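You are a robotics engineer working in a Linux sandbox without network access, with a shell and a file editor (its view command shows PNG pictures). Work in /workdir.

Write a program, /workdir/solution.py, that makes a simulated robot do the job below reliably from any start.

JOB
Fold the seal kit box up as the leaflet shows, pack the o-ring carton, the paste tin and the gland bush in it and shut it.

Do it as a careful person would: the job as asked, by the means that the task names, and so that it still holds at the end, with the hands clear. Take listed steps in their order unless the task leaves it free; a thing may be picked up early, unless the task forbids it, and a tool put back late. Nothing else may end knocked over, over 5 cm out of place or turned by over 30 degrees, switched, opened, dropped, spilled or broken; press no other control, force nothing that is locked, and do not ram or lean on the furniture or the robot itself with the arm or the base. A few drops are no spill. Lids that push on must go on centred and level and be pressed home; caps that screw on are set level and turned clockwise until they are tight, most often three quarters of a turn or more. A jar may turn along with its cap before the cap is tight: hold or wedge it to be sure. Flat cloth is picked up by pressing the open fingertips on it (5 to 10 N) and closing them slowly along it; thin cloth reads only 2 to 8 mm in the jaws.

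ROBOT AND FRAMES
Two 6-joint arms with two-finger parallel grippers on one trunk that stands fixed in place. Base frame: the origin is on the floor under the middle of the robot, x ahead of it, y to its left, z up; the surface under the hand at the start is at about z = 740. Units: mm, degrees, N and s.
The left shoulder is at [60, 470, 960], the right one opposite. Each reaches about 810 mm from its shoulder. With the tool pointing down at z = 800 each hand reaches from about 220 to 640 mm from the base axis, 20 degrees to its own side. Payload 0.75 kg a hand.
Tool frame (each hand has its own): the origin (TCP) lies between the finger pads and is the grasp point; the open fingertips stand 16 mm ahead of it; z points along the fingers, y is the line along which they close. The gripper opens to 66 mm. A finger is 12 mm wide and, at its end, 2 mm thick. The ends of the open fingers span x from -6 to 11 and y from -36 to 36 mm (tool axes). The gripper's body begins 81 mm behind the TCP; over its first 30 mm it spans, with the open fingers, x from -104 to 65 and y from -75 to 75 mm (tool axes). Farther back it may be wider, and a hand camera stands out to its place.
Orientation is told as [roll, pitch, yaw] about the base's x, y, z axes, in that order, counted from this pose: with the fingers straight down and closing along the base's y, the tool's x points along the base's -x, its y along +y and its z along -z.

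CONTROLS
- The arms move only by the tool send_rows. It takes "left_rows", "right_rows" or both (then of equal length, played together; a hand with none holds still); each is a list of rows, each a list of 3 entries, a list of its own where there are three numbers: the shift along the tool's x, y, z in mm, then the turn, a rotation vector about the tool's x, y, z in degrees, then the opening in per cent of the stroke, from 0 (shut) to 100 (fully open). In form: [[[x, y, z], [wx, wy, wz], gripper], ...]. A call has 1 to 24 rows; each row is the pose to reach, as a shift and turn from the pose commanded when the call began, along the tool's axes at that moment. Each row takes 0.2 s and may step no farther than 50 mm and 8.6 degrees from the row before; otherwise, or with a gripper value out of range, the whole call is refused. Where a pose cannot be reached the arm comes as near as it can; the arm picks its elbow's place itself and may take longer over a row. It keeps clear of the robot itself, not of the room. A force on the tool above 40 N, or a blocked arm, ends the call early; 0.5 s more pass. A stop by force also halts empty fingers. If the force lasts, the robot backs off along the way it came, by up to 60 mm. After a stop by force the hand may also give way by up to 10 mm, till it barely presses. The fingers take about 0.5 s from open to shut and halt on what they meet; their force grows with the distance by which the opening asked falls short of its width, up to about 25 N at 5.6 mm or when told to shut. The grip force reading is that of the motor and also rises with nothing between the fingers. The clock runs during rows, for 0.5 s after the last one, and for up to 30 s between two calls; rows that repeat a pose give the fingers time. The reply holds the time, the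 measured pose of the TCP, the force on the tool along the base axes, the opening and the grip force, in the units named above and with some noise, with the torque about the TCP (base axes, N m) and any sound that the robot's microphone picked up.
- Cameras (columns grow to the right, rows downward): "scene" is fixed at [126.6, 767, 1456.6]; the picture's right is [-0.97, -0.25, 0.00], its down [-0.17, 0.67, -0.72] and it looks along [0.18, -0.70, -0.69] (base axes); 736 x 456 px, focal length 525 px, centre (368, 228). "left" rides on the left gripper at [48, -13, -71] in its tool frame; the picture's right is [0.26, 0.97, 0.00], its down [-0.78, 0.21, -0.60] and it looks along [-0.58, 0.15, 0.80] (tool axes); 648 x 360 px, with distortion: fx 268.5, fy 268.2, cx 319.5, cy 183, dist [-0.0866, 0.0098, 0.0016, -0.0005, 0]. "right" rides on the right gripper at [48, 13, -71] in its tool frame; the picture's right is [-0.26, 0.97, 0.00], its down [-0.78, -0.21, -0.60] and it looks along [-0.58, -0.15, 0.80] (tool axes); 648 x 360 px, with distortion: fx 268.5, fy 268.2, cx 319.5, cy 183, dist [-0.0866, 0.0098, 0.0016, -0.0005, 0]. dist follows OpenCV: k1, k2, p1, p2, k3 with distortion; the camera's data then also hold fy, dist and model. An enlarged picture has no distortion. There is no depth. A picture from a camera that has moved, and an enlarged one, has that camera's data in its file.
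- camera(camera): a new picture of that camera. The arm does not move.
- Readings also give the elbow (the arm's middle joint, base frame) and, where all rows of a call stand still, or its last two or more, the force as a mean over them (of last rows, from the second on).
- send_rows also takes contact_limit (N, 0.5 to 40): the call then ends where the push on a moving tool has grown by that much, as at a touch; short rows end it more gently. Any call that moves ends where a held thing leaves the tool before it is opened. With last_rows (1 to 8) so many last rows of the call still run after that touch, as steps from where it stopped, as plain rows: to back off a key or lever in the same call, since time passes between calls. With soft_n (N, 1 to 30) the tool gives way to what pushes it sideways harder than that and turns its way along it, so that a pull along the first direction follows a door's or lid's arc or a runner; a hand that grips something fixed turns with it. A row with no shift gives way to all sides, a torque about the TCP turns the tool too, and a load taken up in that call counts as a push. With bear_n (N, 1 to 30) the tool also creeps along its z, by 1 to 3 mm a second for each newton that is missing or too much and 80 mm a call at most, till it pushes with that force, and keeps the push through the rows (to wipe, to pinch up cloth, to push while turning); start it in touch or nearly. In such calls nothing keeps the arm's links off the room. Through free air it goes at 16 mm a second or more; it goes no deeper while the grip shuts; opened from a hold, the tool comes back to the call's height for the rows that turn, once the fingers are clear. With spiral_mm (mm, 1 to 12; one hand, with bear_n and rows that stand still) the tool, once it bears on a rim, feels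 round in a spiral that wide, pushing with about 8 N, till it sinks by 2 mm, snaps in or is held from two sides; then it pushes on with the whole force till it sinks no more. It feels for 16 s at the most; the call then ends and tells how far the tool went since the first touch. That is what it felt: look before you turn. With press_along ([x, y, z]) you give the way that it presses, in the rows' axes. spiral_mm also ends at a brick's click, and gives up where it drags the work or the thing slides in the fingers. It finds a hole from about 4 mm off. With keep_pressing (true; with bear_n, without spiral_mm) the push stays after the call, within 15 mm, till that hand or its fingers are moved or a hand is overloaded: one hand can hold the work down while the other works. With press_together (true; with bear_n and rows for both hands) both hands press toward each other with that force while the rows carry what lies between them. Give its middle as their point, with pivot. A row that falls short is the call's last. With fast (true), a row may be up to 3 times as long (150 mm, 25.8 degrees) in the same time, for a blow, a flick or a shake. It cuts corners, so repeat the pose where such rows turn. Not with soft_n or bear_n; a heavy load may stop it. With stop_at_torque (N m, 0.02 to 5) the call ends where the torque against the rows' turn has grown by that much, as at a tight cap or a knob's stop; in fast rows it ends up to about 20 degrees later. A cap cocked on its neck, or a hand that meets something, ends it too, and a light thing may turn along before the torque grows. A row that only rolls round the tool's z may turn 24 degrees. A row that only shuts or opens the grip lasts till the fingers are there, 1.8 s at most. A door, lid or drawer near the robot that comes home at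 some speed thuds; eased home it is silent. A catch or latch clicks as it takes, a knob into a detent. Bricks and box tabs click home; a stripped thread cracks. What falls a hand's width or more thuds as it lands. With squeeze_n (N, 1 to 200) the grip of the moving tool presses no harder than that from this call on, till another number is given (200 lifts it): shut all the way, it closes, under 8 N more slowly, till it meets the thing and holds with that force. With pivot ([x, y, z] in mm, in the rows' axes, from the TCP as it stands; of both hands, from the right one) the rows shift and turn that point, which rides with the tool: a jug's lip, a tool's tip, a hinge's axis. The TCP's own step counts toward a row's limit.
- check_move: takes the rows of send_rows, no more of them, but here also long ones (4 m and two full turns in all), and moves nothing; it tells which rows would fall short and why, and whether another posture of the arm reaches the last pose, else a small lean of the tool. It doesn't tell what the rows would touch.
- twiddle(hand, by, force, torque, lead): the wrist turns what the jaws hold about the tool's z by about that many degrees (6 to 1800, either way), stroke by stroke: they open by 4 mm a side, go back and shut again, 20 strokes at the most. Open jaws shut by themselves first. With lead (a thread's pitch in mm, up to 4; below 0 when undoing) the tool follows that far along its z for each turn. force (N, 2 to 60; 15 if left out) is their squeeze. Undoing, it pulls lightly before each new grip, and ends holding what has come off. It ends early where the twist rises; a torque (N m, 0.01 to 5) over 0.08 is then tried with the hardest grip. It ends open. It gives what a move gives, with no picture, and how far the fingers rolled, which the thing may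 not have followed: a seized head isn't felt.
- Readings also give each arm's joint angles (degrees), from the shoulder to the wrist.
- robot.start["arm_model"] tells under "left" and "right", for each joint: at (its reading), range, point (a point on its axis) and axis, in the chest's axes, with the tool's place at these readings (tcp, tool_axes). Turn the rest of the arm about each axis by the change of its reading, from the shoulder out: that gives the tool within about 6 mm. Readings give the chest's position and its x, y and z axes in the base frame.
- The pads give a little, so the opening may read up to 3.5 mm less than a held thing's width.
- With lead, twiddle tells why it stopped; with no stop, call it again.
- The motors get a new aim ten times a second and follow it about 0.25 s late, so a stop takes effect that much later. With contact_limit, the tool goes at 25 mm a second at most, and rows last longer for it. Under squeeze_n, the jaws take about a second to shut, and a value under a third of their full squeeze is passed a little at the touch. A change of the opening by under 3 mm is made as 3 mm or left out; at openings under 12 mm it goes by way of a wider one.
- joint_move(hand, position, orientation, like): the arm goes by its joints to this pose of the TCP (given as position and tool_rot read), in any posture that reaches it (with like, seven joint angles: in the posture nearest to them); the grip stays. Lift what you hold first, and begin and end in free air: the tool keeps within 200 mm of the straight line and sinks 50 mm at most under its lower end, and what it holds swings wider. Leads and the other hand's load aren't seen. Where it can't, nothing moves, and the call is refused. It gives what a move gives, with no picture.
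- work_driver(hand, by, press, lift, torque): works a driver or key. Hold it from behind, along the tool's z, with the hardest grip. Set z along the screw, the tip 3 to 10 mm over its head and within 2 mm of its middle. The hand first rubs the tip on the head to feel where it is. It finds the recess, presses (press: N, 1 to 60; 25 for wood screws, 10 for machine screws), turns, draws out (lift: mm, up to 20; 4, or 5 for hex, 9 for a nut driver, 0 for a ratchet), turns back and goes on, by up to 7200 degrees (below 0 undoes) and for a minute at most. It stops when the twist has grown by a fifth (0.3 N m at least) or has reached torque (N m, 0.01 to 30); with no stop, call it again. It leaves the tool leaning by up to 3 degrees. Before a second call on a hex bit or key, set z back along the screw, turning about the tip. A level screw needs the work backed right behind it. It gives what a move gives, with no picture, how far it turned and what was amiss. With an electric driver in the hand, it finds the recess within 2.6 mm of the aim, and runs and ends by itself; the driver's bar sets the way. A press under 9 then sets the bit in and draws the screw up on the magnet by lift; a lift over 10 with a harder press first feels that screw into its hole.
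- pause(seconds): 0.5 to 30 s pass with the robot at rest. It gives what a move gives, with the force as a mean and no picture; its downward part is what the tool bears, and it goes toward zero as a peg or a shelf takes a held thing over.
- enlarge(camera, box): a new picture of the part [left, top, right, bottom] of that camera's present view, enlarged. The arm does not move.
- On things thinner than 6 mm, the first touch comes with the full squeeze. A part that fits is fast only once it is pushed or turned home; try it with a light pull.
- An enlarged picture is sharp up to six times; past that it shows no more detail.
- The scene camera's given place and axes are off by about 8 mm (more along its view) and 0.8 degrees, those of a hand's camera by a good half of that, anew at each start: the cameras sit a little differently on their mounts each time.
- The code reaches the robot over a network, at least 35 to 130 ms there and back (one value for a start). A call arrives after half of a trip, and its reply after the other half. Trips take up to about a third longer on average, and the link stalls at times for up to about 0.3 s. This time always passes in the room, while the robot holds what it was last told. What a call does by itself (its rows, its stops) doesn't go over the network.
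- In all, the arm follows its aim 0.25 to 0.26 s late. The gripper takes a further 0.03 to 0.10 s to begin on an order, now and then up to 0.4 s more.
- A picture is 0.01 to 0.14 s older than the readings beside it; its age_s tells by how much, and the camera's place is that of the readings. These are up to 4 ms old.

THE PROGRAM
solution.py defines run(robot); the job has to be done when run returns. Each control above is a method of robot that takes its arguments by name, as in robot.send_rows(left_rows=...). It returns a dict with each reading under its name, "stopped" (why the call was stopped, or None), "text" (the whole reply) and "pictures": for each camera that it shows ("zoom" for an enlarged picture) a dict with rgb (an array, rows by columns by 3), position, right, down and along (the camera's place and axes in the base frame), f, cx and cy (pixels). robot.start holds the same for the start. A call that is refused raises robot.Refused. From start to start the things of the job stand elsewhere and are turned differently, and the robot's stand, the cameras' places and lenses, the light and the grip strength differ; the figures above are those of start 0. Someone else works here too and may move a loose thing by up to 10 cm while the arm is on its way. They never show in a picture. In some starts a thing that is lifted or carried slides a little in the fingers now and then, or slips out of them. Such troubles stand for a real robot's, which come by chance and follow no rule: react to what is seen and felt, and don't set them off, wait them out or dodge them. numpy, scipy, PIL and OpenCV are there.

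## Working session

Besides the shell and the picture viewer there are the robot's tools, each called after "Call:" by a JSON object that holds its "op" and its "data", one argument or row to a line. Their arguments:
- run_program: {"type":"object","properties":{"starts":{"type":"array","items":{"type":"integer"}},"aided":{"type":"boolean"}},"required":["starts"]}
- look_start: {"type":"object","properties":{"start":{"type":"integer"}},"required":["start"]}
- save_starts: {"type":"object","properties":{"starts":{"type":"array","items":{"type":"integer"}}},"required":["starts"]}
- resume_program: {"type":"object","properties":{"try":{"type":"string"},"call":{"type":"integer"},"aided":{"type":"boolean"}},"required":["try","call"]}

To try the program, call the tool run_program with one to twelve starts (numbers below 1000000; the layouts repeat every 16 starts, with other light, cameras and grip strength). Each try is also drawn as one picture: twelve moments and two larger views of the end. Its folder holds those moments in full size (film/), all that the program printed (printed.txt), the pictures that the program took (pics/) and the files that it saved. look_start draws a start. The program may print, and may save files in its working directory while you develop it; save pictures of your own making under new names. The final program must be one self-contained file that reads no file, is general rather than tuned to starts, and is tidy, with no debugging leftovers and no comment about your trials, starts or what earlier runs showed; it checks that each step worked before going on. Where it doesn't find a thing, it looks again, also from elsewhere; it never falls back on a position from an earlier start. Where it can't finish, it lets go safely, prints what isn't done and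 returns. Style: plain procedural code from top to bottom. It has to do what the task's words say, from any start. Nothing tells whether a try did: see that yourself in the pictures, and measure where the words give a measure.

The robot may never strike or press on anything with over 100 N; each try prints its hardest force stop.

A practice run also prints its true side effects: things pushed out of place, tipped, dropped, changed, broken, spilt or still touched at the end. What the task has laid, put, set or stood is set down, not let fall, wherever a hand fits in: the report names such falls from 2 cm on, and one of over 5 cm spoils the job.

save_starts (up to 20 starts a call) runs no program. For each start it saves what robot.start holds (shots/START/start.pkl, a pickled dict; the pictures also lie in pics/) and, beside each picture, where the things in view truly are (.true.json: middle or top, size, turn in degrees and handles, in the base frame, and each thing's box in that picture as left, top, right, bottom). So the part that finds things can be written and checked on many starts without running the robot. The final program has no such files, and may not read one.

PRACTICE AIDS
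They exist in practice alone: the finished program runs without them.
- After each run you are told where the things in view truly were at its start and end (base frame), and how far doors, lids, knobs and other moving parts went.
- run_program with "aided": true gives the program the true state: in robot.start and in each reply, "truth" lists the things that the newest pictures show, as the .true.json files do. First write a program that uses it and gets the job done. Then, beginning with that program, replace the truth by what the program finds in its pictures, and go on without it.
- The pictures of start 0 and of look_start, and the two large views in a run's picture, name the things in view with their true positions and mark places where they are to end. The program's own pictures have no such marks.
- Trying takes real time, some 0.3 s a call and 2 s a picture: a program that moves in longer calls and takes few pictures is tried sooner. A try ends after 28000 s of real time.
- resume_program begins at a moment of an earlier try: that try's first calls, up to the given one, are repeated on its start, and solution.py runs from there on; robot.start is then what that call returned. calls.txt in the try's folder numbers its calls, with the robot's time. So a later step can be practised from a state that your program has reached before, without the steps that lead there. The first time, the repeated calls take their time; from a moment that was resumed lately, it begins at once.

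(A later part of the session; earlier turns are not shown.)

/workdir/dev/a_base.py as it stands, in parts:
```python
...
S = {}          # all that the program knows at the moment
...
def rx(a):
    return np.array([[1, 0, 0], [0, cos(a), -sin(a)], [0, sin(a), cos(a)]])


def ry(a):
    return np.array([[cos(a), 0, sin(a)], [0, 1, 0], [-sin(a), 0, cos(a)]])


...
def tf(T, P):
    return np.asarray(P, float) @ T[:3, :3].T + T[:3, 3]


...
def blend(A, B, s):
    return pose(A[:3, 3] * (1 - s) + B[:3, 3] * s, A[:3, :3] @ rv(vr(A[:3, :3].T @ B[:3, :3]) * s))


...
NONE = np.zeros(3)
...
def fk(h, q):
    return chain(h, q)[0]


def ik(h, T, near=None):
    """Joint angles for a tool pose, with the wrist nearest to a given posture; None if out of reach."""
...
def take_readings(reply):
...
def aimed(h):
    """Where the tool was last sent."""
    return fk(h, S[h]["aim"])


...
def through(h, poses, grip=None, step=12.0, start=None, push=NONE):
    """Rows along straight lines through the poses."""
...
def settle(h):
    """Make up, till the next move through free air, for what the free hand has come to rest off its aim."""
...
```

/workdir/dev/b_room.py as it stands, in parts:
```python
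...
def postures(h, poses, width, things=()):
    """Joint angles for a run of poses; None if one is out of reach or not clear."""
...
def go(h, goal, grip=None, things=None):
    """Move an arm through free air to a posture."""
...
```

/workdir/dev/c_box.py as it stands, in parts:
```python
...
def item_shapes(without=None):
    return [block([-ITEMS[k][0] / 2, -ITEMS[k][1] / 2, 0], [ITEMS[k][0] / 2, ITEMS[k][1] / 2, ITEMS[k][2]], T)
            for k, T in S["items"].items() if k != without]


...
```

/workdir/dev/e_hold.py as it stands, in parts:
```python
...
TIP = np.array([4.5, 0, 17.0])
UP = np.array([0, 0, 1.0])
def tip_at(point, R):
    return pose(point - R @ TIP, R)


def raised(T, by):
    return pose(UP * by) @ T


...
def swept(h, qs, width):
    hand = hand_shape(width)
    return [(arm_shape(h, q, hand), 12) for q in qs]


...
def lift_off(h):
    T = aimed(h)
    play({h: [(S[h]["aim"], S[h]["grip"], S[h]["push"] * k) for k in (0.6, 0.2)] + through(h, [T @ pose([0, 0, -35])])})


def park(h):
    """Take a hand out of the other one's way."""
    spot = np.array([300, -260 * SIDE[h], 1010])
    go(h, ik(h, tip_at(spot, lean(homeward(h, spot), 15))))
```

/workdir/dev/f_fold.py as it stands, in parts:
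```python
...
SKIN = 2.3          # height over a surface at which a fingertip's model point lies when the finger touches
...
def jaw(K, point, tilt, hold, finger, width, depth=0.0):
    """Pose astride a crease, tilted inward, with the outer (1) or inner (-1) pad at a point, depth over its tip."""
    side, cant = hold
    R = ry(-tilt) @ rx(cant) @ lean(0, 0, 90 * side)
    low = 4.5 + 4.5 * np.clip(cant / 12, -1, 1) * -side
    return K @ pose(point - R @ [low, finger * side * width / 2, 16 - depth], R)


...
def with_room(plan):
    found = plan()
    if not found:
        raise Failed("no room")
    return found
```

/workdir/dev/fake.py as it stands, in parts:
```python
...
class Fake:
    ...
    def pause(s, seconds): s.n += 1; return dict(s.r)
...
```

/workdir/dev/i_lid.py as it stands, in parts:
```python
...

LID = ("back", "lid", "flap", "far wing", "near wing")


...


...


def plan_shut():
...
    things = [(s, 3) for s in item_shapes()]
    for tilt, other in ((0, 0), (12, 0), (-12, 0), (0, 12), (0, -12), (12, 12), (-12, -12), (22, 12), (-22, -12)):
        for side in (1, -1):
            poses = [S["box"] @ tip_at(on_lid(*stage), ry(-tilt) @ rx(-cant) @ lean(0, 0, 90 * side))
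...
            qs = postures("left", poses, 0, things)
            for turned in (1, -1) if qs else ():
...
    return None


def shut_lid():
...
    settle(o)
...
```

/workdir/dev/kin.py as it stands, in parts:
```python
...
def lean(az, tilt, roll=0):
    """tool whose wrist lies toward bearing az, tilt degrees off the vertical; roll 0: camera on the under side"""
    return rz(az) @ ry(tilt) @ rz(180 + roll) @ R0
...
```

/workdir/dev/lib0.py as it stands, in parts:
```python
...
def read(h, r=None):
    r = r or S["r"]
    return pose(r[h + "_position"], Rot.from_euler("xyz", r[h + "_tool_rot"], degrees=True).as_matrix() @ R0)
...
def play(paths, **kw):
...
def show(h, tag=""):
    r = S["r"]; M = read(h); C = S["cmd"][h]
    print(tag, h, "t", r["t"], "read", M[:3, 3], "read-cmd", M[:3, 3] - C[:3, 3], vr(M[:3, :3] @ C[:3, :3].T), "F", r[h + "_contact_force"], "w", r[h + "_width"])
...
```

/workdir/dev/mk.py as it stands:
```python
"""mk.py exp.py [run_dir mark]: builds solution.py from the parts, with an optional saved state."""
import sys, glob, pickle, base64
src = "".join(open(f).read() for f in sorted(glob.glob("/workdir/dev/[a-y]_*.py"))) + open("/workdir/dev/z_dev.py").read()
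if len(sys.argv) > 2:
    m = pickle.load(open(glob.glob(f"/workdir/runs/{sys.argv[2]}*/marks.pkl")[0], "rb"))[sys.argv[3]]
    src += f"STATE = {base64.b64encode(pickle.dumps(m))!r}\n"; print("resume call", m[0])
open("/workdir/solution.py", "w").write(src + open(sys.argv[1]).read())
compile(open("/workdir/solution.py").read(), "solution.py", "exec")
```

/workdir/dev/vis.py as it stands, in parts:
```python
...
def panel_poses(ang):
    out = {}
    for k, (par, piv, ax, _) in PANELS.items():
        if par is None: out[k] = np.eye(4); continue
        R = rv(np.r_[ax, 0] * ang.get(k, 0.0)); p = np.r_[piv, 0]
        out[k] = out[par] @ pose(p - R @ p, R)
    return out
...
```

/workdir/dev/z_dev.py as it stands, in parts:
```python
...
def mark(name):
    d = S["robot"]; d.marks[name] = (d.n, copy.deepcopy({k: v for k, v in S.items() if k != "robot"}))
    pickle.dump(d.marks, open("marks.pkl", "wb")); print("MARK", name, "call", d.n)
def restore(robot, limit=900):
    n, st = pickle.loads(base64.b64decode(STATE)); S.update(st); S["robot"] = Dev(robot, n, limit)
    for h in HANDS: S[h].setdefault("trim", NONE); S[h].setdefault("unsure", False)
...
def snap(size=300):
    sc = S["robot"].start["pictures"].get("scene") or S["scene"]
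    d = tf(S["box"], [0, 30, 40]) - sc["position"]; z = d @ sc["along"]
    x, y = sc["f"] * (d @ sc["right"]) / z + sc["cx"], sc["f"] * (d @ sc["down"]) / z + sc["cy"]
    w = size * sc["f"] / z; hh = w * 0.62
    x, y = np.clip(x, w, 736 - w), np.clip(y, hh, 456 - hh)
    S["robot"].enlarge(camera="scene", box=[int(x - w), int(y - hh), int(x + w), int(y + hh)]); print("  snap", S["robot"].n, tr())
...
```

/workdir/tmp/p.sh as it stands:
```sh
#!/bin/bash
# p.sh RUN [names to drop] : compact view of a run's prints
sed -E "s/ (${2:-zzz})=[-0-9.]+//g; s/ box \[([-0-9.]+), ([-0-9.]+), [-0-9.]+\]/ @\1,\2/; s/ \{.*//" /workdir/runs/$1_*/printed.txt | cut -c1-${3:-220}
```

```bash
cd /workdir; python3 - <<'E'
s=open('dev/i_lid.py').read()
a=s.index('LID = (')
s=s[:a]+'''LID = ("back", "lid", "flap", "far wing", "near wing")


def on_lid(back, lid, out=3.0):
    """In the box's frame: a point off the lid's outer face, near its front."""
    return tf(panel_poses(np.eye(4), {"back": back, "lid": lid})["lid"], [0, 257, -out])


def on_flap(lid, flap, out=4.5):
    """In the box's frame: a point off the flap's outer face, with the back wall upright."""
    return tf(panel_poses(np.eye(4), {"back": 90, "lid": lid, "flap": flap})["flap"], [0, 309, -out])


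def plan_shut():
    """The left hand's way of pushing the lid over, and the right hand's hold on the front wall and way of tucking the flap."""
    back, lid, flap = (S["angles"].get(k, 0.0) for k in ("back", "lid", "flap"))
    stages = [(back, lid, 30), (back, lid, 14), (max(back, 60), lid, 6), (88, lid + 6, 4), (90, max(lid, 30)), (90, 56),
              (90, 66), (90, 73), (90, 80), (90, 90)]
    tucks = [on_flap(56, min(flap, 90), 30), on_flap(56, min(flap, 90), 12), on_flap(56, 102), on_flap(66, 102), on_flap(73, 102), on_flap(79, 99)]
    things = [(s, 3) for s in item_shapes()]
    for tilt, other in ((0, 0), (12, 0), (-12, 0), (0, 12), (0, -12), (12, 12), (-12, -12), (22, 12), (-22, -12)):
        for side in (1, -1):
            poses = [S["box"] @ tip_at(on_lid(*stage), ry(-tilt) @ rx(-cant) @ lean(0, 0, 90 * side))
                     for stage, cant in zip(stages, (50, 50, 48, 42, 40, 38, 38, 38, 38, 25))]
            qs = postures("left", poses, 0, things)
            for turned in (1, -1) if qs else ():
                T = jaw(S["box"], [0, -81, 54 + SKIN], other, (turned, 40), 1, 0)
                pushes = [tip_at(tf(S["box"], p), T[:3, :3]) for p in tucks]
                hold = postures("right", [raised(T, 25), T], 0, things + swept("left", qs[4:6], 0))
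                if hold and all(postures("right", [P], 0, things + swept("left", [q], 0)) for P, q in zip(pushes, [qs[5]] * 2 + qs[5:])):
                    return poses, hold, pushes
    return None


def shut_lid():
    """The left hand pushes the lid over while the right one holds the front wall, and then tucks the flap in behind it."""
    poses, hold, pushes = with_room(plan_shut)
    h, o = "left", "right"
    go(o, hold[0], 0)
    play({o: through(o, [raised(fk(o, hold[1]), 7)], step=6)})
    settle(o)
    play({o: [(hold[1], 0, -UP * f) for f in (0, 0, 4, 8, 12, 12)]})
    show(o, "hold")
    go(h, ik(h, poses[0]), 0)
    settle(h)
    for i, T in enumerate(poses[1:6]):
        play({h: through(h, [T], step=8, push=-UP * np.interp(i, [2, 4], [0, 2]))})
        show(h, f"lid{i}", TIP)
    mark("half")
    lift_off(o)
    play({o: through(o, pushes[:2], step=8)})
    show(o, "before", TIP)
    play({o: through(o, pushes[2:3], step=4)})
    show(o, "tucked", TIP); snap(150)
    for T, P in zip(poses[6:9], pushes[3:]):
        A, B = aimed(h), aimed(o)
        play({h: [(ik(h, blend(A, T, s)), 0, -2 * UP) for s in np.linspace(0, 1, 6)[1:]],
              o: [(ik(o, blend(B, P, s)), 0, NONE) for s in np.linspace(0, 1, 6)[1:]]})
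        show(h, "down", TIP); show(o, "down", TIP)
    mark("guided")
    lift_off(o)
    show(h, "free", TIP)
    for f in (2, 5, 9, 14, 19, 24):
        play({h: through(h, [poses[-1]], step=5, push=-UP * f) + [(ik(h, poses[-1]), 0, -UP * f)] * 2})
        show(h, f"home{f}", TIP)
    mark("home")
    take_readings(S["robot"].pause(seconds=20))
    show(h, "held", TIP)
    lift_off(h)
    show(h, "off", TIP)
'''
open('dev/i_lid.py','w').write(s)
E
cat > dev/x36.py <<'E'
def run(robot):
    restore(robot, 1200)
    park("left")
    shut_lid(); park("left"); park("right"); mark("shut"); snap(150)
    take_readings(S["robot"].pause(seconds=30)); snap(150)
E
python3 dev/mk.py dev/x36.py 057 down && timeout 200 python3 dev/fake.py 12 | grep -v pressed | tail -24 | cut -c1-70
```

```text
resume call 446
#459 before r at [ -0.  -70.5 128.2] err [-0. -0. -0.] F [-1.1 -0.4 -0
#460 tucked r at [ -0.  -59.9 119.1] err [-0.  0.  0.] F [-1.1 -0.4 -0
  snap 461  box [312.0, 55.0, 741.0] -3.0 t0
#462 down l at [  0.  -30.4 107.1] err [ 0.  0. -0.] F [0.3 0.5 0.3] w
#462 down r at [ -0.  -69.4  93.5] err [-0. -0.  0.] F [-1.1 -0.4 -0.3
#463 down l at [  0.  -36.2  93. ] err [ 0. -0.  0.] F [0.3 0.5 0.3] w
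#463 down r at [ -0.  -73.3  74.8] err [-0.  0.  0.] F [-1.1 -0.4 -0.3
#464 down l at [ -0.  -40.3  78.4] err [-0.  0. -0.] F [0.3 0.5 0.3] w
#464 down r at [  0.  -76.   58.8] err [-0.  0.  0.] F [-1.1 -0.4 -0.3
MARK guided call 464
#465 free l at [ -0.  -40.3  78.4] err [-0.  0. -0.] F [0.3 0.5 0.3] w
#466 home2 l at [ -0.  -43.   56.8] err [0. 0. 0.] F [0.3 0.5 0.3] w 2
#467 home5 l at [ -0.  -43.   56.8] err [0. 0. 0.] F [0.3 0.5 0.3] w 2
#468 home9 l at [ -0.  -43.   56.8] err [0. 0. 0.] F [0.3 0.5 0.3] w 2
#469 home14 l at [ -0.  -43.   56.8] err [0. 0. 0.] F [0.3 0.5 0.3] w 
#470 home19 l at [ -0.  -43.   56.8] err [0. 0. 0.] F [0.3 0.5 0.3] w 
#471 home24 l at [ -0.  -43.   56.8] err [0. 0. 0.] F [0.3 0.5 0.3] w 
MARK home call 471
#472 held l at [ -0.  -43.   56.8] err [0. 0. 0.] F [0.3 0.5 0.3] w 2.
#473 off l at [ -0.  -28.2  88.5] err [ 0. -0.  0.] F [0.3 0.5 0.3] w 
MARK shut call 476
  snap 477  box [312.0, 55.0, 741.0] -3.0 t0
  snap 479  box [312.0, 55.0, 741.0] -3.0 t0
calls 33
```

Call:
{"op": "resume_program", "data": {
  "try": "057_start12",
  "call": 446,
  "aided": true
}}

```text
start 12: the program ran to its end; ended at 1173 s after 38 calls; force stops 0; side effects: none; picture: runs/058_start12/film.png
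truly, at the start (base frame, mm): seal kit box middle [312.0, 55.0, 741.0], turned -3.0 degrees; o-ring carton middle [492.0, -113.0, 750.0], turned -86.0 degrees; seal kit box inside top [312.0, 57.0, 743.0], turned -3.0 degrees; paste tin middle [343.0, -240.0, 749.0], turned -52.0 degrees; gland bush middle [261.0, -166.0, 750.0], turned -93.0 degrees; jack ram middle [432.0, -407.0, 820.0], turned -90.0 degrees; seal kit box inner wall middle [302.0, -109.0, 741.0], turned to -0.0 degrees (shut 90.0, open 0.0); seal kit box wall top middle [304.0, -81.0, 741.0], turned to -0.0 degrees (shut 90.0, open 0.0); wiper ring middle [344.0, -409.0, 769.0], turned -90.0 degrees; seal kit box right front ear middle [417.0, -58.0, 741.0], turned to -0.0 degrees (shut 90.0, open 0.0); seal kit box front wall middle [306.0, -52.0, 741.0], turned to -0.0 degrees (shut 90.0, open 0.0); seal kit box left side middle [200.0, 62.0, 741.0], turned to -0.0 degrees (shut 90.0, open 0.0); seal kit box back wall middle [318.0, 162.0, 741.0], turned to -0.0 degrees (shut 90.0, open 0.0); oil tank middle [512.0, -417.0, 808.0], turned -90.0 degrees; seal kit box left front ear middle [194.0, -46.0, 741.0], turned to -0.0 degrees (shut 90.0, open 0.0); seal kit box left back ear middle [206.0, 168.0, 741.0], turned to 0.0 degrees (shut 90.0, open 0.0)
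truly, at the end (base frame, mm): o-ring carton middle [492.0, -113.0, 750.0], turned -86.0 degrees; paste tin middle [343.0, -240.0, 749.0], turned -52.0 degrees; gland bush middle [261.0, -166.0, 750.0], turned -93.0 degrees; jack ram middle [432.0, -407.0, 820.0], turned -90.0 degrees; seal kit box left back ear middle [345.0, 137.0, 767.0], turned to 89.5 degrees (shut 90.0, open 0.0); wiper ring middle [344.0, -409.0, 769.0], turned -90.0 degrees; seal kit box back wall middle [403.0, 138.0, 767.0], turned to 87.6 degrees (shut 90.0, open 0.0); seal kit box left lid wing middle [316.0, 65.0, 770.0], turned to 88.0 degrees (shut 90.0, open 0.0); seal kit box lid middle [399.0, 62.0, 790.0], turned to 94.4 degrees (shut 90.0, open 0.0); seal kit box left side middle [312.0, 60.0, 767.0], turned to 89.9 degrees (shut 90.0, open 0.0); seal kit box right back ear middle [461.0, 130.0, 767.0], turned to 89.5 degrees (shut 90.0, open 0.0); oil tank middle [512.0, -417.0, 808.0], turned -90.0 degrees; seal kit box wall top middle [394.0, -23.0, 793.0], turned to 87.5 degrees (shut 90.0, open 0.0); jack parts board middle [424.0, -459.0, 755.0], turned -90.0 degrees; seal kit box front wall middle [394.0, -26.0, 767.0], turned to 89.4 degrees (shut 90.0, open 0.0); top nut middle [424.0, -499.0, 771.0], turned -90.0 degrees
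truly, parts that move: seal kit box inner wall turns from 90 (shut) to 0 (open) degrees: -0 at the start, -0 to -0 on the way, -0 at the end; seal kit box wall top turns from 90 (shut) to 0 (open) degrees: -0 at the start, -0 to 88.7 on the way, 87.5 at the end; seal kit box right front ear turns from 90 (shut) to 0 (open) degrees: -0 at the start, -0 to -0 on the way, -0 at the end; seal kit box front wall turns from 90 (shut) to 0 (open) degrees: -0 at the start, -0 to 90.5 on the way, 89.4 at the end; seal kit box left side turns from 90 (shut) to 0 (open) degrees: -0 at the start, -0 to 89.9 on the way, 89.9 at the end; seal kit box back wall turns from 90 (shut) to 0 (open) degrees: -0 at the start, -0 to 90.5 on the way, 87.6 at the end; seal kit box left front ear turns from 90 (shut) to 0 (open) degrees: -0 at the start, -0 to -0 on the way, -0 at the end; seal kit box left back ear turns from 90 (shut) to 0 (open) degrees: 0 at the start, 0 to 90 on the way, 89.5 at the end
ar=89.9 top=87.5 box [400.0, 56.0, 741.0] -3.0 t0
#469 down r at [  3.  -77.4  61.5] err [ 3.  -1.4  2.6] F [ 0.3 -1.1  2.4] w 0.0 | back=90.5 front=89.4 nearB=90.0 nearW=88.0 near=89.9 lid=78.6 flap=105.4 farW=87.9 far=89.9 top=87.5 box [400.0, 56.0, 741.0] -3.0 t0
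MARK guided call 469
#470 free l at [  3.7 -37.6  78.3] err [ 3.7  2.7 -0. ] F [-5.6  5.5  3.3] w 0.0 | back=90.5 front=89.4 nearB=90.0 nearW=88.0 near=89.9 lid=78.9 flap=96.9 farW=87.9 far=89.9 top=87.5 box [399.0, 56.0, 741.0] -3.0 t0
#471 home2 l at [  2.7 -40.2  56.8] err [2.7 2.8 0. ] F [-6.4  7.   1.9] w 0.0 | back=90.5 front=89.4 nearB=90.0 nearW=88.0 near=89.9 lid=89.6 flap=90.7 farW=88.0 far=89.9 top=87.5 box [399.0, 55.0, 741.0] -3.0 t0
#472 home5 l at [  1.2 -38.6  52.4] err [ 1.2  4.4 -4.4] F [1.  0.2 4.3] w 0.0 | back=90.5 front=89.4 nearB=90.0 nearW=88.0 near=89.9 lid=92.0 flap=88.3 farW=88.0 far=89.9 top=87.5 box [399.0, 55.0, 741.0] -3.0 t0
#473 home9 l at [  1.3 -37.7  52.3] err [ 1.3  5.3 -4.5] F [-1.7  3.   9.1] w 0.0 | back=89.5 front=89.4 nearB=89.6 nearW=88.0 near=89.9 lid=93.0 flap=87.1 farW=88.0 far=89.9 top=87.5 box [399.0, 55.0, 741.0] -3.0 t0
#474 home14 l at [  1.4 -37.6  52.2] err [ 1.4  5.4 -4.6] F [ 3.  -1.8 14.6] w 0.0 | back=89.5 front=89.4 nearB=89.6 nearW=88.0 near=89.9 lid=93.0 flap=87.1 farW=88.0 far=89.9 top=87.5 box [399.0, 55.0, 741.0] -3.0 t0
#475 home19 l at [  1.4 -37.6  52.1] err [ 1.4  5.4 -4.7] F [ 5.1 -2.7 19.8] w 0.0 | back=89.6 front=89.4 nearB=89.6 nearW=88.0 near=89.9 lid=92.9 flap=87.2 farW=88.0 far=89.9 top=87.5 box [399.0, 55.0, 741.0] -3.0 t0
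#476 home24 l at [  1.6 -36.8  52. ] err [ 1.6  6.2 -4.8] F [ 5.7 -4.3 23.2] w 0.0 | back=88.7 front=89.4 nearB=89.5 nearW=88.0 near=89.9 lid=93.8 flap=86.2 farW=88.0 far=89.9 top=87.5 box [399.0, 55.0, 741.0] -3.0 t0
MARK home call 476
#477 held l at [  1.2 -35.8  51.8] err [ 1.2  7.2 -5. ] F [ 4.8 -2.2 23.8] w 0.0 | back=87.6 front=89.4 nearB=89.5 nearW=88.0 near=89.9 lid=94.9 flap=85.2 farW=88.0 far=89.9 top=87.5 box [399.0, 55.0, 741.0] -3.0 t0
#478 off l at [  1.3 -26.9  87.5] err [ 1.3  1.3 -1.1] F [ 7.2 -6.4 -2.5] w 0.0 | back=87.6 front=89.4 nearB=89.5 nearW=88.0 near=89.9 lid=94.4 flap=85.3 farW=88.0 far=89.9 top=87.5 box [399.0, 55.0, 742.0] -3.0 t0
MARK shut call 481
  snap 482 back=87.6 nearB=89.5 nearW=88.0 near=89.9 lid=94.4 farB=89.5 top=87.5 box [399.0, 55.0, 742.0] -3.0 t0
  snap 484 back=87.6 nearB=89.5 nearW=88.0 near=89.9 lid=94.4 farB=89.5 top=87.5 box [399.0, 55.0, 742.0] -3.0 t0
```

```bash
cd /workdir; tmp/p.sh 058 'nearF|farF|near|far|top|inner|front|farB|nearB|farW|nearW' | tail -40; ls runs/058*/pics | grep zoom.png
```

```text
#454 hold r at [  0.5 -78.8  58.4] err [ 0.5 -1.2 -0.8] F [ 1.6  2.  13.9] w 0.0 | back=36.7 lid=-1.1 flap=86.1 @401.0,61.0 -3.0 t0
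#458 lid0 l at [  1.4 233.4  91.9] err [1.4 0.8 0.2] F [ 0.  -0.6 -4.8] w 0.0 | back=36.8 lid=-1.1 flap=86.1 @401.0,61.0 -3.0 t0
#459 lid1 l at [  4.1 179.4 147.3] err [ 4.1  1.6 -1. ] F [ 0.3 -0.3 -4.4] w 0.0 | back=57.2 lid=1.1 flap=86.1 @401.0,61.0 -3.0 t0
#460 lid2 l at [  3.7  85.1 177.3] err [3.7 2.5 0.3] F [-6.   3.4  0.2] w 0.0 | back=86.2 lid=5.1 flap=86.1 @401.0,61.0 -3.0 t0
#461 lid3 l at [  5.7  28.5 161.4] err [ 5.7  5.3 -1. ] F [-6.2  5.   0.1] w 0.0 | back=90.5 lid=25.0 flap=86.1 @401.0,60.0 -3.0 t2
#462 lid4 l at [  5.7 -13.2 123.6] err [ 5.7  6.  -2.1] F [-6.2  6.3  0.4] w 0.0 | back=90.5 lid=52.8 flap=86.1 @401.0,61.0 -3.0 t1
MARK half call 462
#464 before r at [  3.6 -70.7 132.5] err [ 3.6 -0.3  4.3] F [-4.9 -7.3  1.1] w 0.0 | back=90.5 lid=51.1 flap=86.1 @400.0,53.0 -3.0 t0
#465 tucked r at [  4.5 -61.3 124.5] err [ 4.5 -1.4  5.4] F [-5.  -7.6  2.2] w 0.0 | back=90.5 lid=50.9 flap=104.7 @400.0,52.0 -3.0 t0
  snap 466 back=90.5 lid=50.9 flap=104.8 @400.0,52.0 -3.0 t0
#467 down l at [  4.5 -26.5 107.3] err [4.5 3.9 0.2] F [-5.6  5.8  3.1] w 0.0 | back=90.5 lid=61.8 flap=106.9 @400.0,53.0 -3.0 t0
#467 down r at [  5.3 -71.3  97.6] err [ 5.3 -1.9  4.1] F [ 1.  -0.4  4. ] w 0.0 | back=90.5 lid=61.8 flap=106.9 @400.0,53.0 -3.0 t0
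#468 down l at [  4.7 -31.9  93. ] err [ 4.7  4.3 -0.1] F [-6.2  5.9  2.8] w 0.0 | back=90.5 lid=70.5 flap=107.1 @400.0,55.0 -3.0 t0
#468 down r at [  4.3 -74.7  78.4] err [ 4.3 -1.5  3.5] F [1.1 0.8 1.8] w 0.0 | back=90.5 lid=70.5 flap=107.1 @400.0,55.0 -3.0 t0
#469 down l at [  4.6 -36.3  78.6] err [4.6 4.1 0.3] F [-5.2  5.6  3.6] w 0.0 | back=90.5 lid=78.6 flap=105.4 @400.0,56.0 -3.0 t0
#469 down r at [  3.  -77.4  61.5] err [ 3.  -1.4  2.6] F [ 0.3 -1.1  2.4] w 0.0 | back=90.5 lid=78.6 flap=105.4 @400.0,56.0 -3.0 t0
MARK guided call 469
#470 free l at [  3.7 -37.6  78.3] err [ 3.7  2.7 -0. ] F [-5.6  5.5  3.3] w 0.0 | back=90.5 lid=78.9 flap=96.9 @399.0,56.0 -3.0 t0
#471 home2 l at [  2.7 -40.2  56.8] err [2.7 2.8 0. ] F [-6.4  7.   1.9] w 0.0 | back=90.5 lid=89.6 flap=90.7 @399.0,55.0 -3.0 t0
#472 home5 l at [  1.2 -38.6  52.4] err [ 1.2  4.4 -4.4] F [1.  0.2 4.3] w 0.0 | back=90.5 lid=92.0 flap=88.3 @399.0,55.0 -3.0 t0
#473 home9 l at [  1.3 -37.7  52.3] err [ 1.3  5.3 -4.5] F [-1.7  3.   9.1] w 0.0 | back=89.5 lid=93.0 flap=87.1 @399.0,55.0 -3.0 t0
#474 home14 l at [  1.4 -37.6  52.2] err [ 1.4  5.4 -4.6] F [ 3.  -1.8 14.6] w 0.0 | back=89.5 lid=93.0 flap=87.1 @399.0,55.0 -3.0 t0
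#475 home19 l at [  1.4 -37.6  52.1] err [ 1.4  5.4 -4.7] F [ 5.1 -2.7 19.8] w 0.0 | back=89.6 lid=92.9 flap=87.2 @399.0,55.0 -3.0 t0
#476 home24 l at [  1.6 -36.8  52. ] err [ 1.6  6.2 -4.8] F [ 5.7 -4.3 23.2] w 0.0 | back=88.7 lid=93.8 flap=86.2 @399.0,55.0 -3.0 t0
MARK home call 476
#477 held l at [  1.2 -35.8  51.8] err [ 1.2  7.2 -5. ] F [ 4.8 -2.2 23.8] w 0.0 | back=87.6 lid=94.9 flap=85.2 @399.0,55.0 -3.0 t0
#478 off l at [  1.3 -26.9  87.5] err [ 1.3  1.3 -1.1] F [ 7.2 -6.4 -2.5] w 0.0 | back=87.6 lid=94.4 flap=85.3 @399.0,55.0 -3.0 t0
MARK shut call 481
  snap 482 back=87.6 lid=94.4 @399.0,55.0 -3.0 t0
  snap 484 back=87.6 lid=94.4 @399.0,55.0 -3.0 t0
521_zoom.png
538_zoom.png
541_zoom.png
```

```bash
cd /workdir; cat dev/vis.py; echo ------; cat tmp/cal1.py; echo ------; cat tmp/cal2.py; echo -----; cat dev/x5.py dev/x6.py | head -70; cat tmp/lay.py
```

```text
from scipy.ndimage import map_coordinates
TH = 1.3
def mirror(half): return half + [(-u, v) for u, v in half[::-1]]
PANELS = {"base": (None, None, None, mirror([(86.5, -81.5), (86.5, 81.6)])),
    "front": ("base", (0, -81.5), (-1, 0), mirror([(88.4, -132.5), (88.4, -85), (86.5, -81.5)])),
    "top": ("front", (0, -132.5), (-1, 0), mirror([(83.8, -139.4), (84, -132.5)])),
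    "inner": ("top", (0, -139.4), (-1, 0), mirror([(80.2, -190.6), (83.8, -139.4)])),
    "back": ("base", (0, 81.6), (1, 0), mirror([(86.3, 81.6), (86.3, 132.4)])),
    "lid": ("back", (0, 132.4), (1, 0), mirror([(82.3, 132.4), (82.3, 286)])),
    "flap": ("lid", (0, 286), (1, 0), mirror([(76.9, 286), (65.4, 328.8)]))}
for k, s in (("far", 1), ("near", -1)):
    flip = lambda poly: [(s * u, v) for u, v in poly[::s]]
    PANELS[k] = ("base", (86.5 * s, 0), (0, -s), flip([(86.5, -79.5), (137.5, -79.5), (137.5, 79.5), (86.5, 79.5)]))
    PANELS[k + "F"] = (k, (0, -78.3), (-1, 0), flip([(89.7, -140), (125.2, -140), (135.6, -119.5), (135.6, -78.3), (89.7, -78.3)]))
    PANELS[k + "B"] = (k, (0, 78.3), (1, 0), flip([(89.7, 78.3), (135.5, 78.3), (135.5, 116.5), (125.2, 136.6), (89.7, 136.6)]))
    PANELS[k + "W"] = ("lid", (81.6 * s, 0), (0, -s), flip([(81.6, 139.4), (91, 141), (98.6, 146.2), (107, 155), (115, 168), (124.6, 186.4), (124.6, 262.2), (81.6, 280)]))
def panel_poses(ang):
    out = {}
    for k, (par, piv, ax, _) in PANELS.items():
        if par is None: out[k] = np.eye(4); continue
        R = rv(np.r_[ax, 0] * ang.get(k, 0.0)); p = np.r_[piv, 0]
        out[k] = out[par] @ pose(p - R @ p, R)
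    return out
def tf(T, P): return np.asarray(P, float) @ T[:3, :3].T + T[:3, 3]
def cam_pose(pic):
    U, _, Vt = np.linalg.svd(np.column_stack([pic["right"], pic["down"], pic["along"]]))
    return pose(pic["position"], U @ Vt)
def project(pic, Pc):
    z = np.maximum(Pc[..., 2], 1e-3); x, y = Pc[..., 0] / z, Pc[..., 1] / z
    k1, k2, p1, p2 = pic.get("dist", [0] * 4)[:4]
    r2 = np.minimum(x * x + y * y, 4); g = 1 + k1 * r2 + k2 * r2 * r2
    return np.stack([pic["f"] * (x * g + 2 * p1 * x * y + p2 * (r2 + 2 * x * x)) + pic["cx"] - 0.5,
                     pic.get("fy", pic["f"]) * (y * g + 2 * p2 * x * y + p1 * (r2 + 2 * y * y)) + pic["cy"] - 0.5], -1)
def flat_edges(step=4):
    half = [(0, -190.6), (29.5, -190.6), None, (33, -193.7), (63, -193.7), None, (66, -190.6), (80.2, -190.6), (83.9, -136), None, (88.4, -134), (88.4, -87), None,
            (89.7, -82), (89.7, -140), (125.2, -140), (135.6, -119.5), (135.6, -81), None, (137.5, -79), (137.5, 79), None, (135.5, 81), (135.5, 116.5), (125.2, 136.6), (89.7, 136.6), (89.7, 82), None,
            (86.3, 82), (86.3, 134), None, (83, 139.4), (91, 141), (98.6, 146.2), (107, 155), (115, 168), (124.6, 186.4), (124.6, 262.2), (82.6, 279.8), None, (76.6, 287.4), (65.4, 328.8), (0, 328.8), None,
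            (29.2, -78.5), (29.2, -74), (66, -74), (66, -78.5), (29.2, -78.5)]
    P, N = [], []
    for a, b in zip(half, half[1:]):
        if a is None or b is None: continue
        a, b = np.array(a, float), np.array(b, float); L = np.linalg.norm(b - a); n = max(1, int(L / step)); d = (b - a) / L
        for t in (np.arange(n) + 0.5) / n:
            for s in (1, -1):
                P.append(np.r_[(a + (b - a) * t) * [s, 1], TH]); N.append([s * d[1], -d[0], 0])
    return np.array(P), np.array(N)
def cardness(rgb):
    f = cv2.GaussianBlur(rgb.astype("f4"), (0, 0), 0.7)
    return np.maximum(f[..., 0] - f[..., 2], 0)
def delta(x): return pose(x[:3], rv(x[3:6]))
def fit_flat(pic, C, mask, ranges=(30, 20, 12, 8, 5, 3, 3), prior=(15, 5)):
    """C: camera in the box frame"""
    P, N = flat_edges(); img = cardness(pic["rgb"]); H, W = img.shape
    piv = pose([0, 0, 100], np.eye(3)); x = np.zeros(6)
    def pr(x, Q): return project(pic, tf(np.linalg.inv(C @ piv @ delta(x) @ np.linalg.inv(piv)), Q))
    for rng in ranges:
        p = pr(x, P); Tn = np.cross([0, 0, 1], N); t = pr(x, P + Tn) - p; n = np.stack([t[:, 1], -t[:, 0]], 1); n /= np.linalg.norm(n, axis=1)[:, None] + 1e-9
        n *= np.sign(((pr(x, P + N) - p) * n).sum(1))[:, None]
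        ok = (p[:, 0] > 3) & (p[:, 0] < W - 4) & (p[:, 1] > 3) & (p[:, 1] < H - 4)
        s = np.arange(-rng - 2, rng + 2.1, 0.5); q = p[:, None] + n[:, None] * s[None, :, None]
        v = map_coordinates(img, [q[..., 1], q[..., 0]], order=1, mode="nearest")
        m = map_coordinates(mask.astype("f4"), [q[..., 1], q[..., 0]], order=0, cval=1) > 0
        ok &= ~m[:, len(s) // 2]
        g = (v[:, :-4] - v[:, 4:]) / (v.max(1)[:, None] + 15) * ~m[:, 2:-2]; ss = s[2:-2]
        j = (g * np.exp(-0.5 * (ss / rng) ** 2)).argmax(1).clip(1, len(ss) - 2); i = np.arange(len(P))
        a, b, c = g[i, j - 1], g[i, j], g[i, j + 1]
        d = ss[j] + 0.5 * np.clip(0.5 * (a - c) / np.minimum(a - 2 * b + c, -1e-6), -1, 1)
        seen = ok.copy(); ok &= b > 0.12
        tgt = p + n * d[:, None]
        for _ in range(4):
            p0 = pr(x, P[ok]); r = ((tgt[ok] - p0) * n[ok]).sum(1)
            J = np.stack([((pr(x + e * 0.01, P[ok]) - p0) * n[ok]).sum(1) / 0.01 for e in np.eye(6)], 1)
            sg = max(0.4, rng / 5); w = 1 / (1 + (r / sg) ** 2) / sg ** 2 * 0.25
            pw = 1 / np.repeat(prior, 3) ** 2
            A = J.T @ (J * w[:, None]) + np.diag(pw)
            x = x + np.linalg.solve(A, J.T @ (r * w) - pw * x)
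    return C @ piv @ delta(x) @ np.linalg.inv(piv), dict(good=(abs(r) < 1).sum(), seen=seen.sum(), rms=np.sqrt(np.mean(r[abs(r) < 1] ** 2)), sd=np.sqrt(np.diag(np.linalg.inv(A))), p=pr(x, P), ok=ok, r=r, P=P, N=N)
def rays(pic, px):
    K = np.array([[pic["f"], 0, pic["cx"] - 0.5], [0, pic.get("fy", pic["f"]), pic["cy"] - 0.5], [0, 0, 1]])
    n = cv2.undistortPointsIter(np.asarray(px, float).reshape(-1, 1, 2), K, np.array(pic.get("dist", [0.0] * 5), float), None, None, (3, 30, 1e-6))[:, 0]
    return np.c_[n, np.ones(len(n))]
------
import glob, json, sys
for f in ('lib0','kin','vis'): exec(open(f'dev/{f}.py').read())
np.set_printoptions(precision=2)
BOX={12:(312,55,-3.4),8:(327,69,11)}
out={}
for st in (12,8):
  for h,run in (('left','005'),('right','006')):
    fs=sorted(glob.glob(f'runs/{run}_start{st}/pics/*{h}.png'))
    pics=[dict(json.load(open(f[:-3]+'json')),rgb=cv2.imread(f)[...,::-1]) for f in fs]
    mask=np.percentile([p['rgb'].max(2) for p in pics],80,axis=0)<75
    mask=cv2.dilate(cv2.morphologyEx(mask.astype('u1'),cv2.MORPH_OPEN,np.ones((3,3))),np.ones((7,7)))
    B=pose([BOX[st][0],BOX[st][1],741.3],rz(BOX[st][2]))
    d0=pickle.load(open(f'shots/{st}/start.pkl','rb')); X=np.linalg.inv(read(h,d0))@cam_pose(d0['pictures'][h])
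    ims=[]; rec=[]
    for p in pics[1:]:
        C0=np.linalg.inv(B)@cam_pose(p)
        C,info=fit_flat(p,C0,mask)
        Tr=cam_pose(p)@np.linalg.inv(X); Tt=B@C@np.linalg.inv(X); q=ik(h,Tr)
        print(h,q.round(0),'dp',Tt[:3,3]-Tr[:3,3],'dR',vr(Tt[:3,:3]@Tr[:3,:3].T),info['good'],info['seen'],round(info['rms'],2),info['sd'][[0,2,3]])
        rec.append(dict(q=q,Tr=Tr,Tt=Tt,X=X,info=info,C=C,pic=p))
        im=p['rgb'][...,::-1].copy()
        for a in info['p'][info['ok']]: cv2.circle(im,tuple(np.round(a).astype(int).tolist()),1,(255,0,0),-1)
        ims.append(cv2.resize(im,(486,270),interpolation=cv2.INTER_AREA))
    out[st,h]=rec
    cv2.imwrite(f'tmp/cal_{st}_{h}.png',np.vstack([np.hstack(ims[i:i+3]) for i in (0,3,6,9)]))
pickle.dump(out,open('tmp/cal.pkl','wb'))
------
from scipy.optimize import least_squares
for f in ('lib0','kin','vis'): exec(open(f'dev/{f}.py').read())
np.set_printoptions(precision=2)
D=pickle.load(open('tmp/cal.pkl','rb'))
def grav(h,q):
    T,pts,ax=chain(h,q)
    coms=[(1,(pts[1]+pts[2])/2+ (pts[2]-pts[1])*.15,0.8),(2,pts[2]+(pts[3]-pts[2])*0.55,0.75),(5,tf(T,[-8,0,-125]),0.75)]
    t=np.zeros(6)
    for j in range(6):
        for k,c,m in coms:
            if k>=j: t[j]+=np.cross(c-pts[j],[0,0,-9.81*m/1000])@ax[j]
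    return t
for key,rec in D.items():
    h=key[1]; rec=[r for r in rec if r['info']['good']>0.7*r['info']['seen']]
    G=[grav(h,r['q']) for r in rec]
    for mode in range(4):
        def res(x,raw=False):
            out=[]
            for r,g in zip(rec,G):
                q=r['q']+x[:6]
                if mode>=1: q=q+x[15:21]*g
                if mode>=3: q=q+x[27:33]*np.tanh(g/0.03)
                T=fk(h,q)
                if mode>=2:
                    _,pts,_=chain(h,q); T[:3,3]+=x[21:24]*[0,0,1]+unit(pts[2]-pts[1])*x[24]+unit(pts[3]-pts[2])*x[25]
                T=pose([312,55,0],np.eye(3))@pose([x[12],x[13],0],rz(x[14]))@pose([-312,-55,0],np.eye(3))@T@delta(x[6:12])
                e=np.r_[T[:3,3]-r['Tt'][:3,3],vr(T[:3,:3]@r['Tt'][:3,:3].T)]
                out.append(e if raw else e*[1,1,1,3,3,3])
            if raw: return np.array(out)
            return np.r_[np.ravel(out),x[:6]/10,x[6:9]/5,x[9:12]/1,x[12:15]*2,x[15:21]/3,x[21:27]/5,x[27:33]]
        s=least_squares(res,np.zeros(33),loss='soft_l1'); x=s.x
        print(key,len(rec),mode,'rms',res(x,1).std(0),'off',x[:6],'cam',x[6:12],'box',x[12:15],'\n      flex',x[15:21] if mode else '',x[23:26] if mode>1 else '',x[27:33] if mode>2 else '')
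-----
def run(robot):
    d = Dev(robot, 12, 200); R = read_pose("right", robot.start)[:3, :3]
    for v in ([0, 0, -10], [0, 0, -30], [30, 0, -30], [-30, 0, 0], [0, 30, -30], [0, -30, -30]):
        r = robot.check_move(right_rows=[[(R.T @ v).tolist(), [0, 0, 0], 0]]); print(v, r["text"][:600])
    print(r.keys())
    for k, j in enumerate(robot.start.get("arm_model", {}).get("right", {}).get("joints", [])): print(j)
def run(robot):
    dev_begin(robot, 12); B = S["box"][:3, :3]
    Rl = lean(0, 3, 90); tip = (4.5, 33, 16)
    Rr = lean(-105, 30, 0); rt = (9, 0, 18)
    ql = ik("left", at([180, 90, 90], Rl, tip)); qr = ik("right", at([-10, 60, 50], Rr)); print(ql, qr, tip)
    play({"left": swing("left", [ql], 100)}); play({"right": swing("right", [qr], 0)})
    play({"right": through("right", [at([-10, 60, 12], Rr, rt)])}); settle("right")
    play({"right": through("right", [at([-10, 60, 3], Rr, rt)], step=5, push=[0, 0, -6])}); show("right", "", rt)
    play({"right": through("right", [at([20, 60, 3], Rr, rt)], step=5, push=[3, 0, -6])}); show("right", "drag", rt)
    S["robot"].camera(camera="left"); rebox(); p = tf(inv(S["box"]) @ here("right"), rt)
    play({"right": through("right", [at([p[0], p[1], 3], Rr, rt)], push=[0, 0, -16])}); show("right", "", rt); mark("held")
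    N = 6; v = 60
    play({"left": through("left", [at([144, v, 20], Rl, tip), at([144, v, 8], Rl, tip)])}); settle("left")
    play({"left": through("left", [at([144, v, 2], Rl, tip)], step=5) + through("left", [at([144, v, 2], Rl, tip)], push=[0, 0, -3])[-1:]}); show("left", "down", tip)
    z0 = tf(inv(S["box"]) @ here("left"), tip)[2]; S["robot"].camera(camera="left"); mark("down")
    rows = through("left", [at([138, v, z0], Rl, tip)], step=3, push=[0, 0, -3]); q = rows[-1][0]
    rows += [(q, 100, B @ [-f, 0, -3]) for f in (N / 2, N, N)]
    play({"left": rows}); show("left", "load", tip)
    u0 = tf(inv(S["box"]) @ here("left"), tip)[0]
    for As in ((0, 6, 12), (18, 24), (30, 36), (42, 48), (54, 60), (66, 72)):
        rows = []
        for a in As:
            q = ik("left", at([u0 - 51 + 51 * cos(a), v, z0 + 51 * sin(a)], Rl, tip), q); rows.append((q, 100, B @ [-N * cos(a) - 2 * sin(a), 0, -N * sin(a) + 2 * cos(a)]))
        play({"left": rows}); show("left", a, tip); show("right", "", rt)
    S["robot"].camera(camera="left"); snap()
    play({"left": through("left", [at([150, v, 60], Rl, tip)])}); show("left", "off", tip)
    S["robot"].pause(seconds=10); show("left", "wait", tip); mark("off")
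import json, numpy as np, glob
for st in range(16):
    th = {}
    for c in ("scene","left","right"):
        for t in json.load(open(f"shots/{st}/pics/000_{c}.true.json"))["things"]: th[t["name"]] = t
    b = th["seal kit box"]; a = np.radians(b["yaw"]); R = np.array([[np.cos(a), np.sin(a)],[-np.sin(a), np.cos(a)]])
    s = f"{st:2d} box {b['centre'][:2]} {b['yaw']:4.0f} | "
    for k in ("o-ring carton","paste tin","gland bush"):
        if k in th: p = np.array(th[k]["centre"][:2]); s += f"{k[:5]} {p.astype(int).tolist()} uv {(R@(p-b['centre'][:2])).round().astype(int).tolist()} | "
        else: s += f"{k[:5]} ? | "
    print(s, th.get("jack ram",{}).get("centre"))
```

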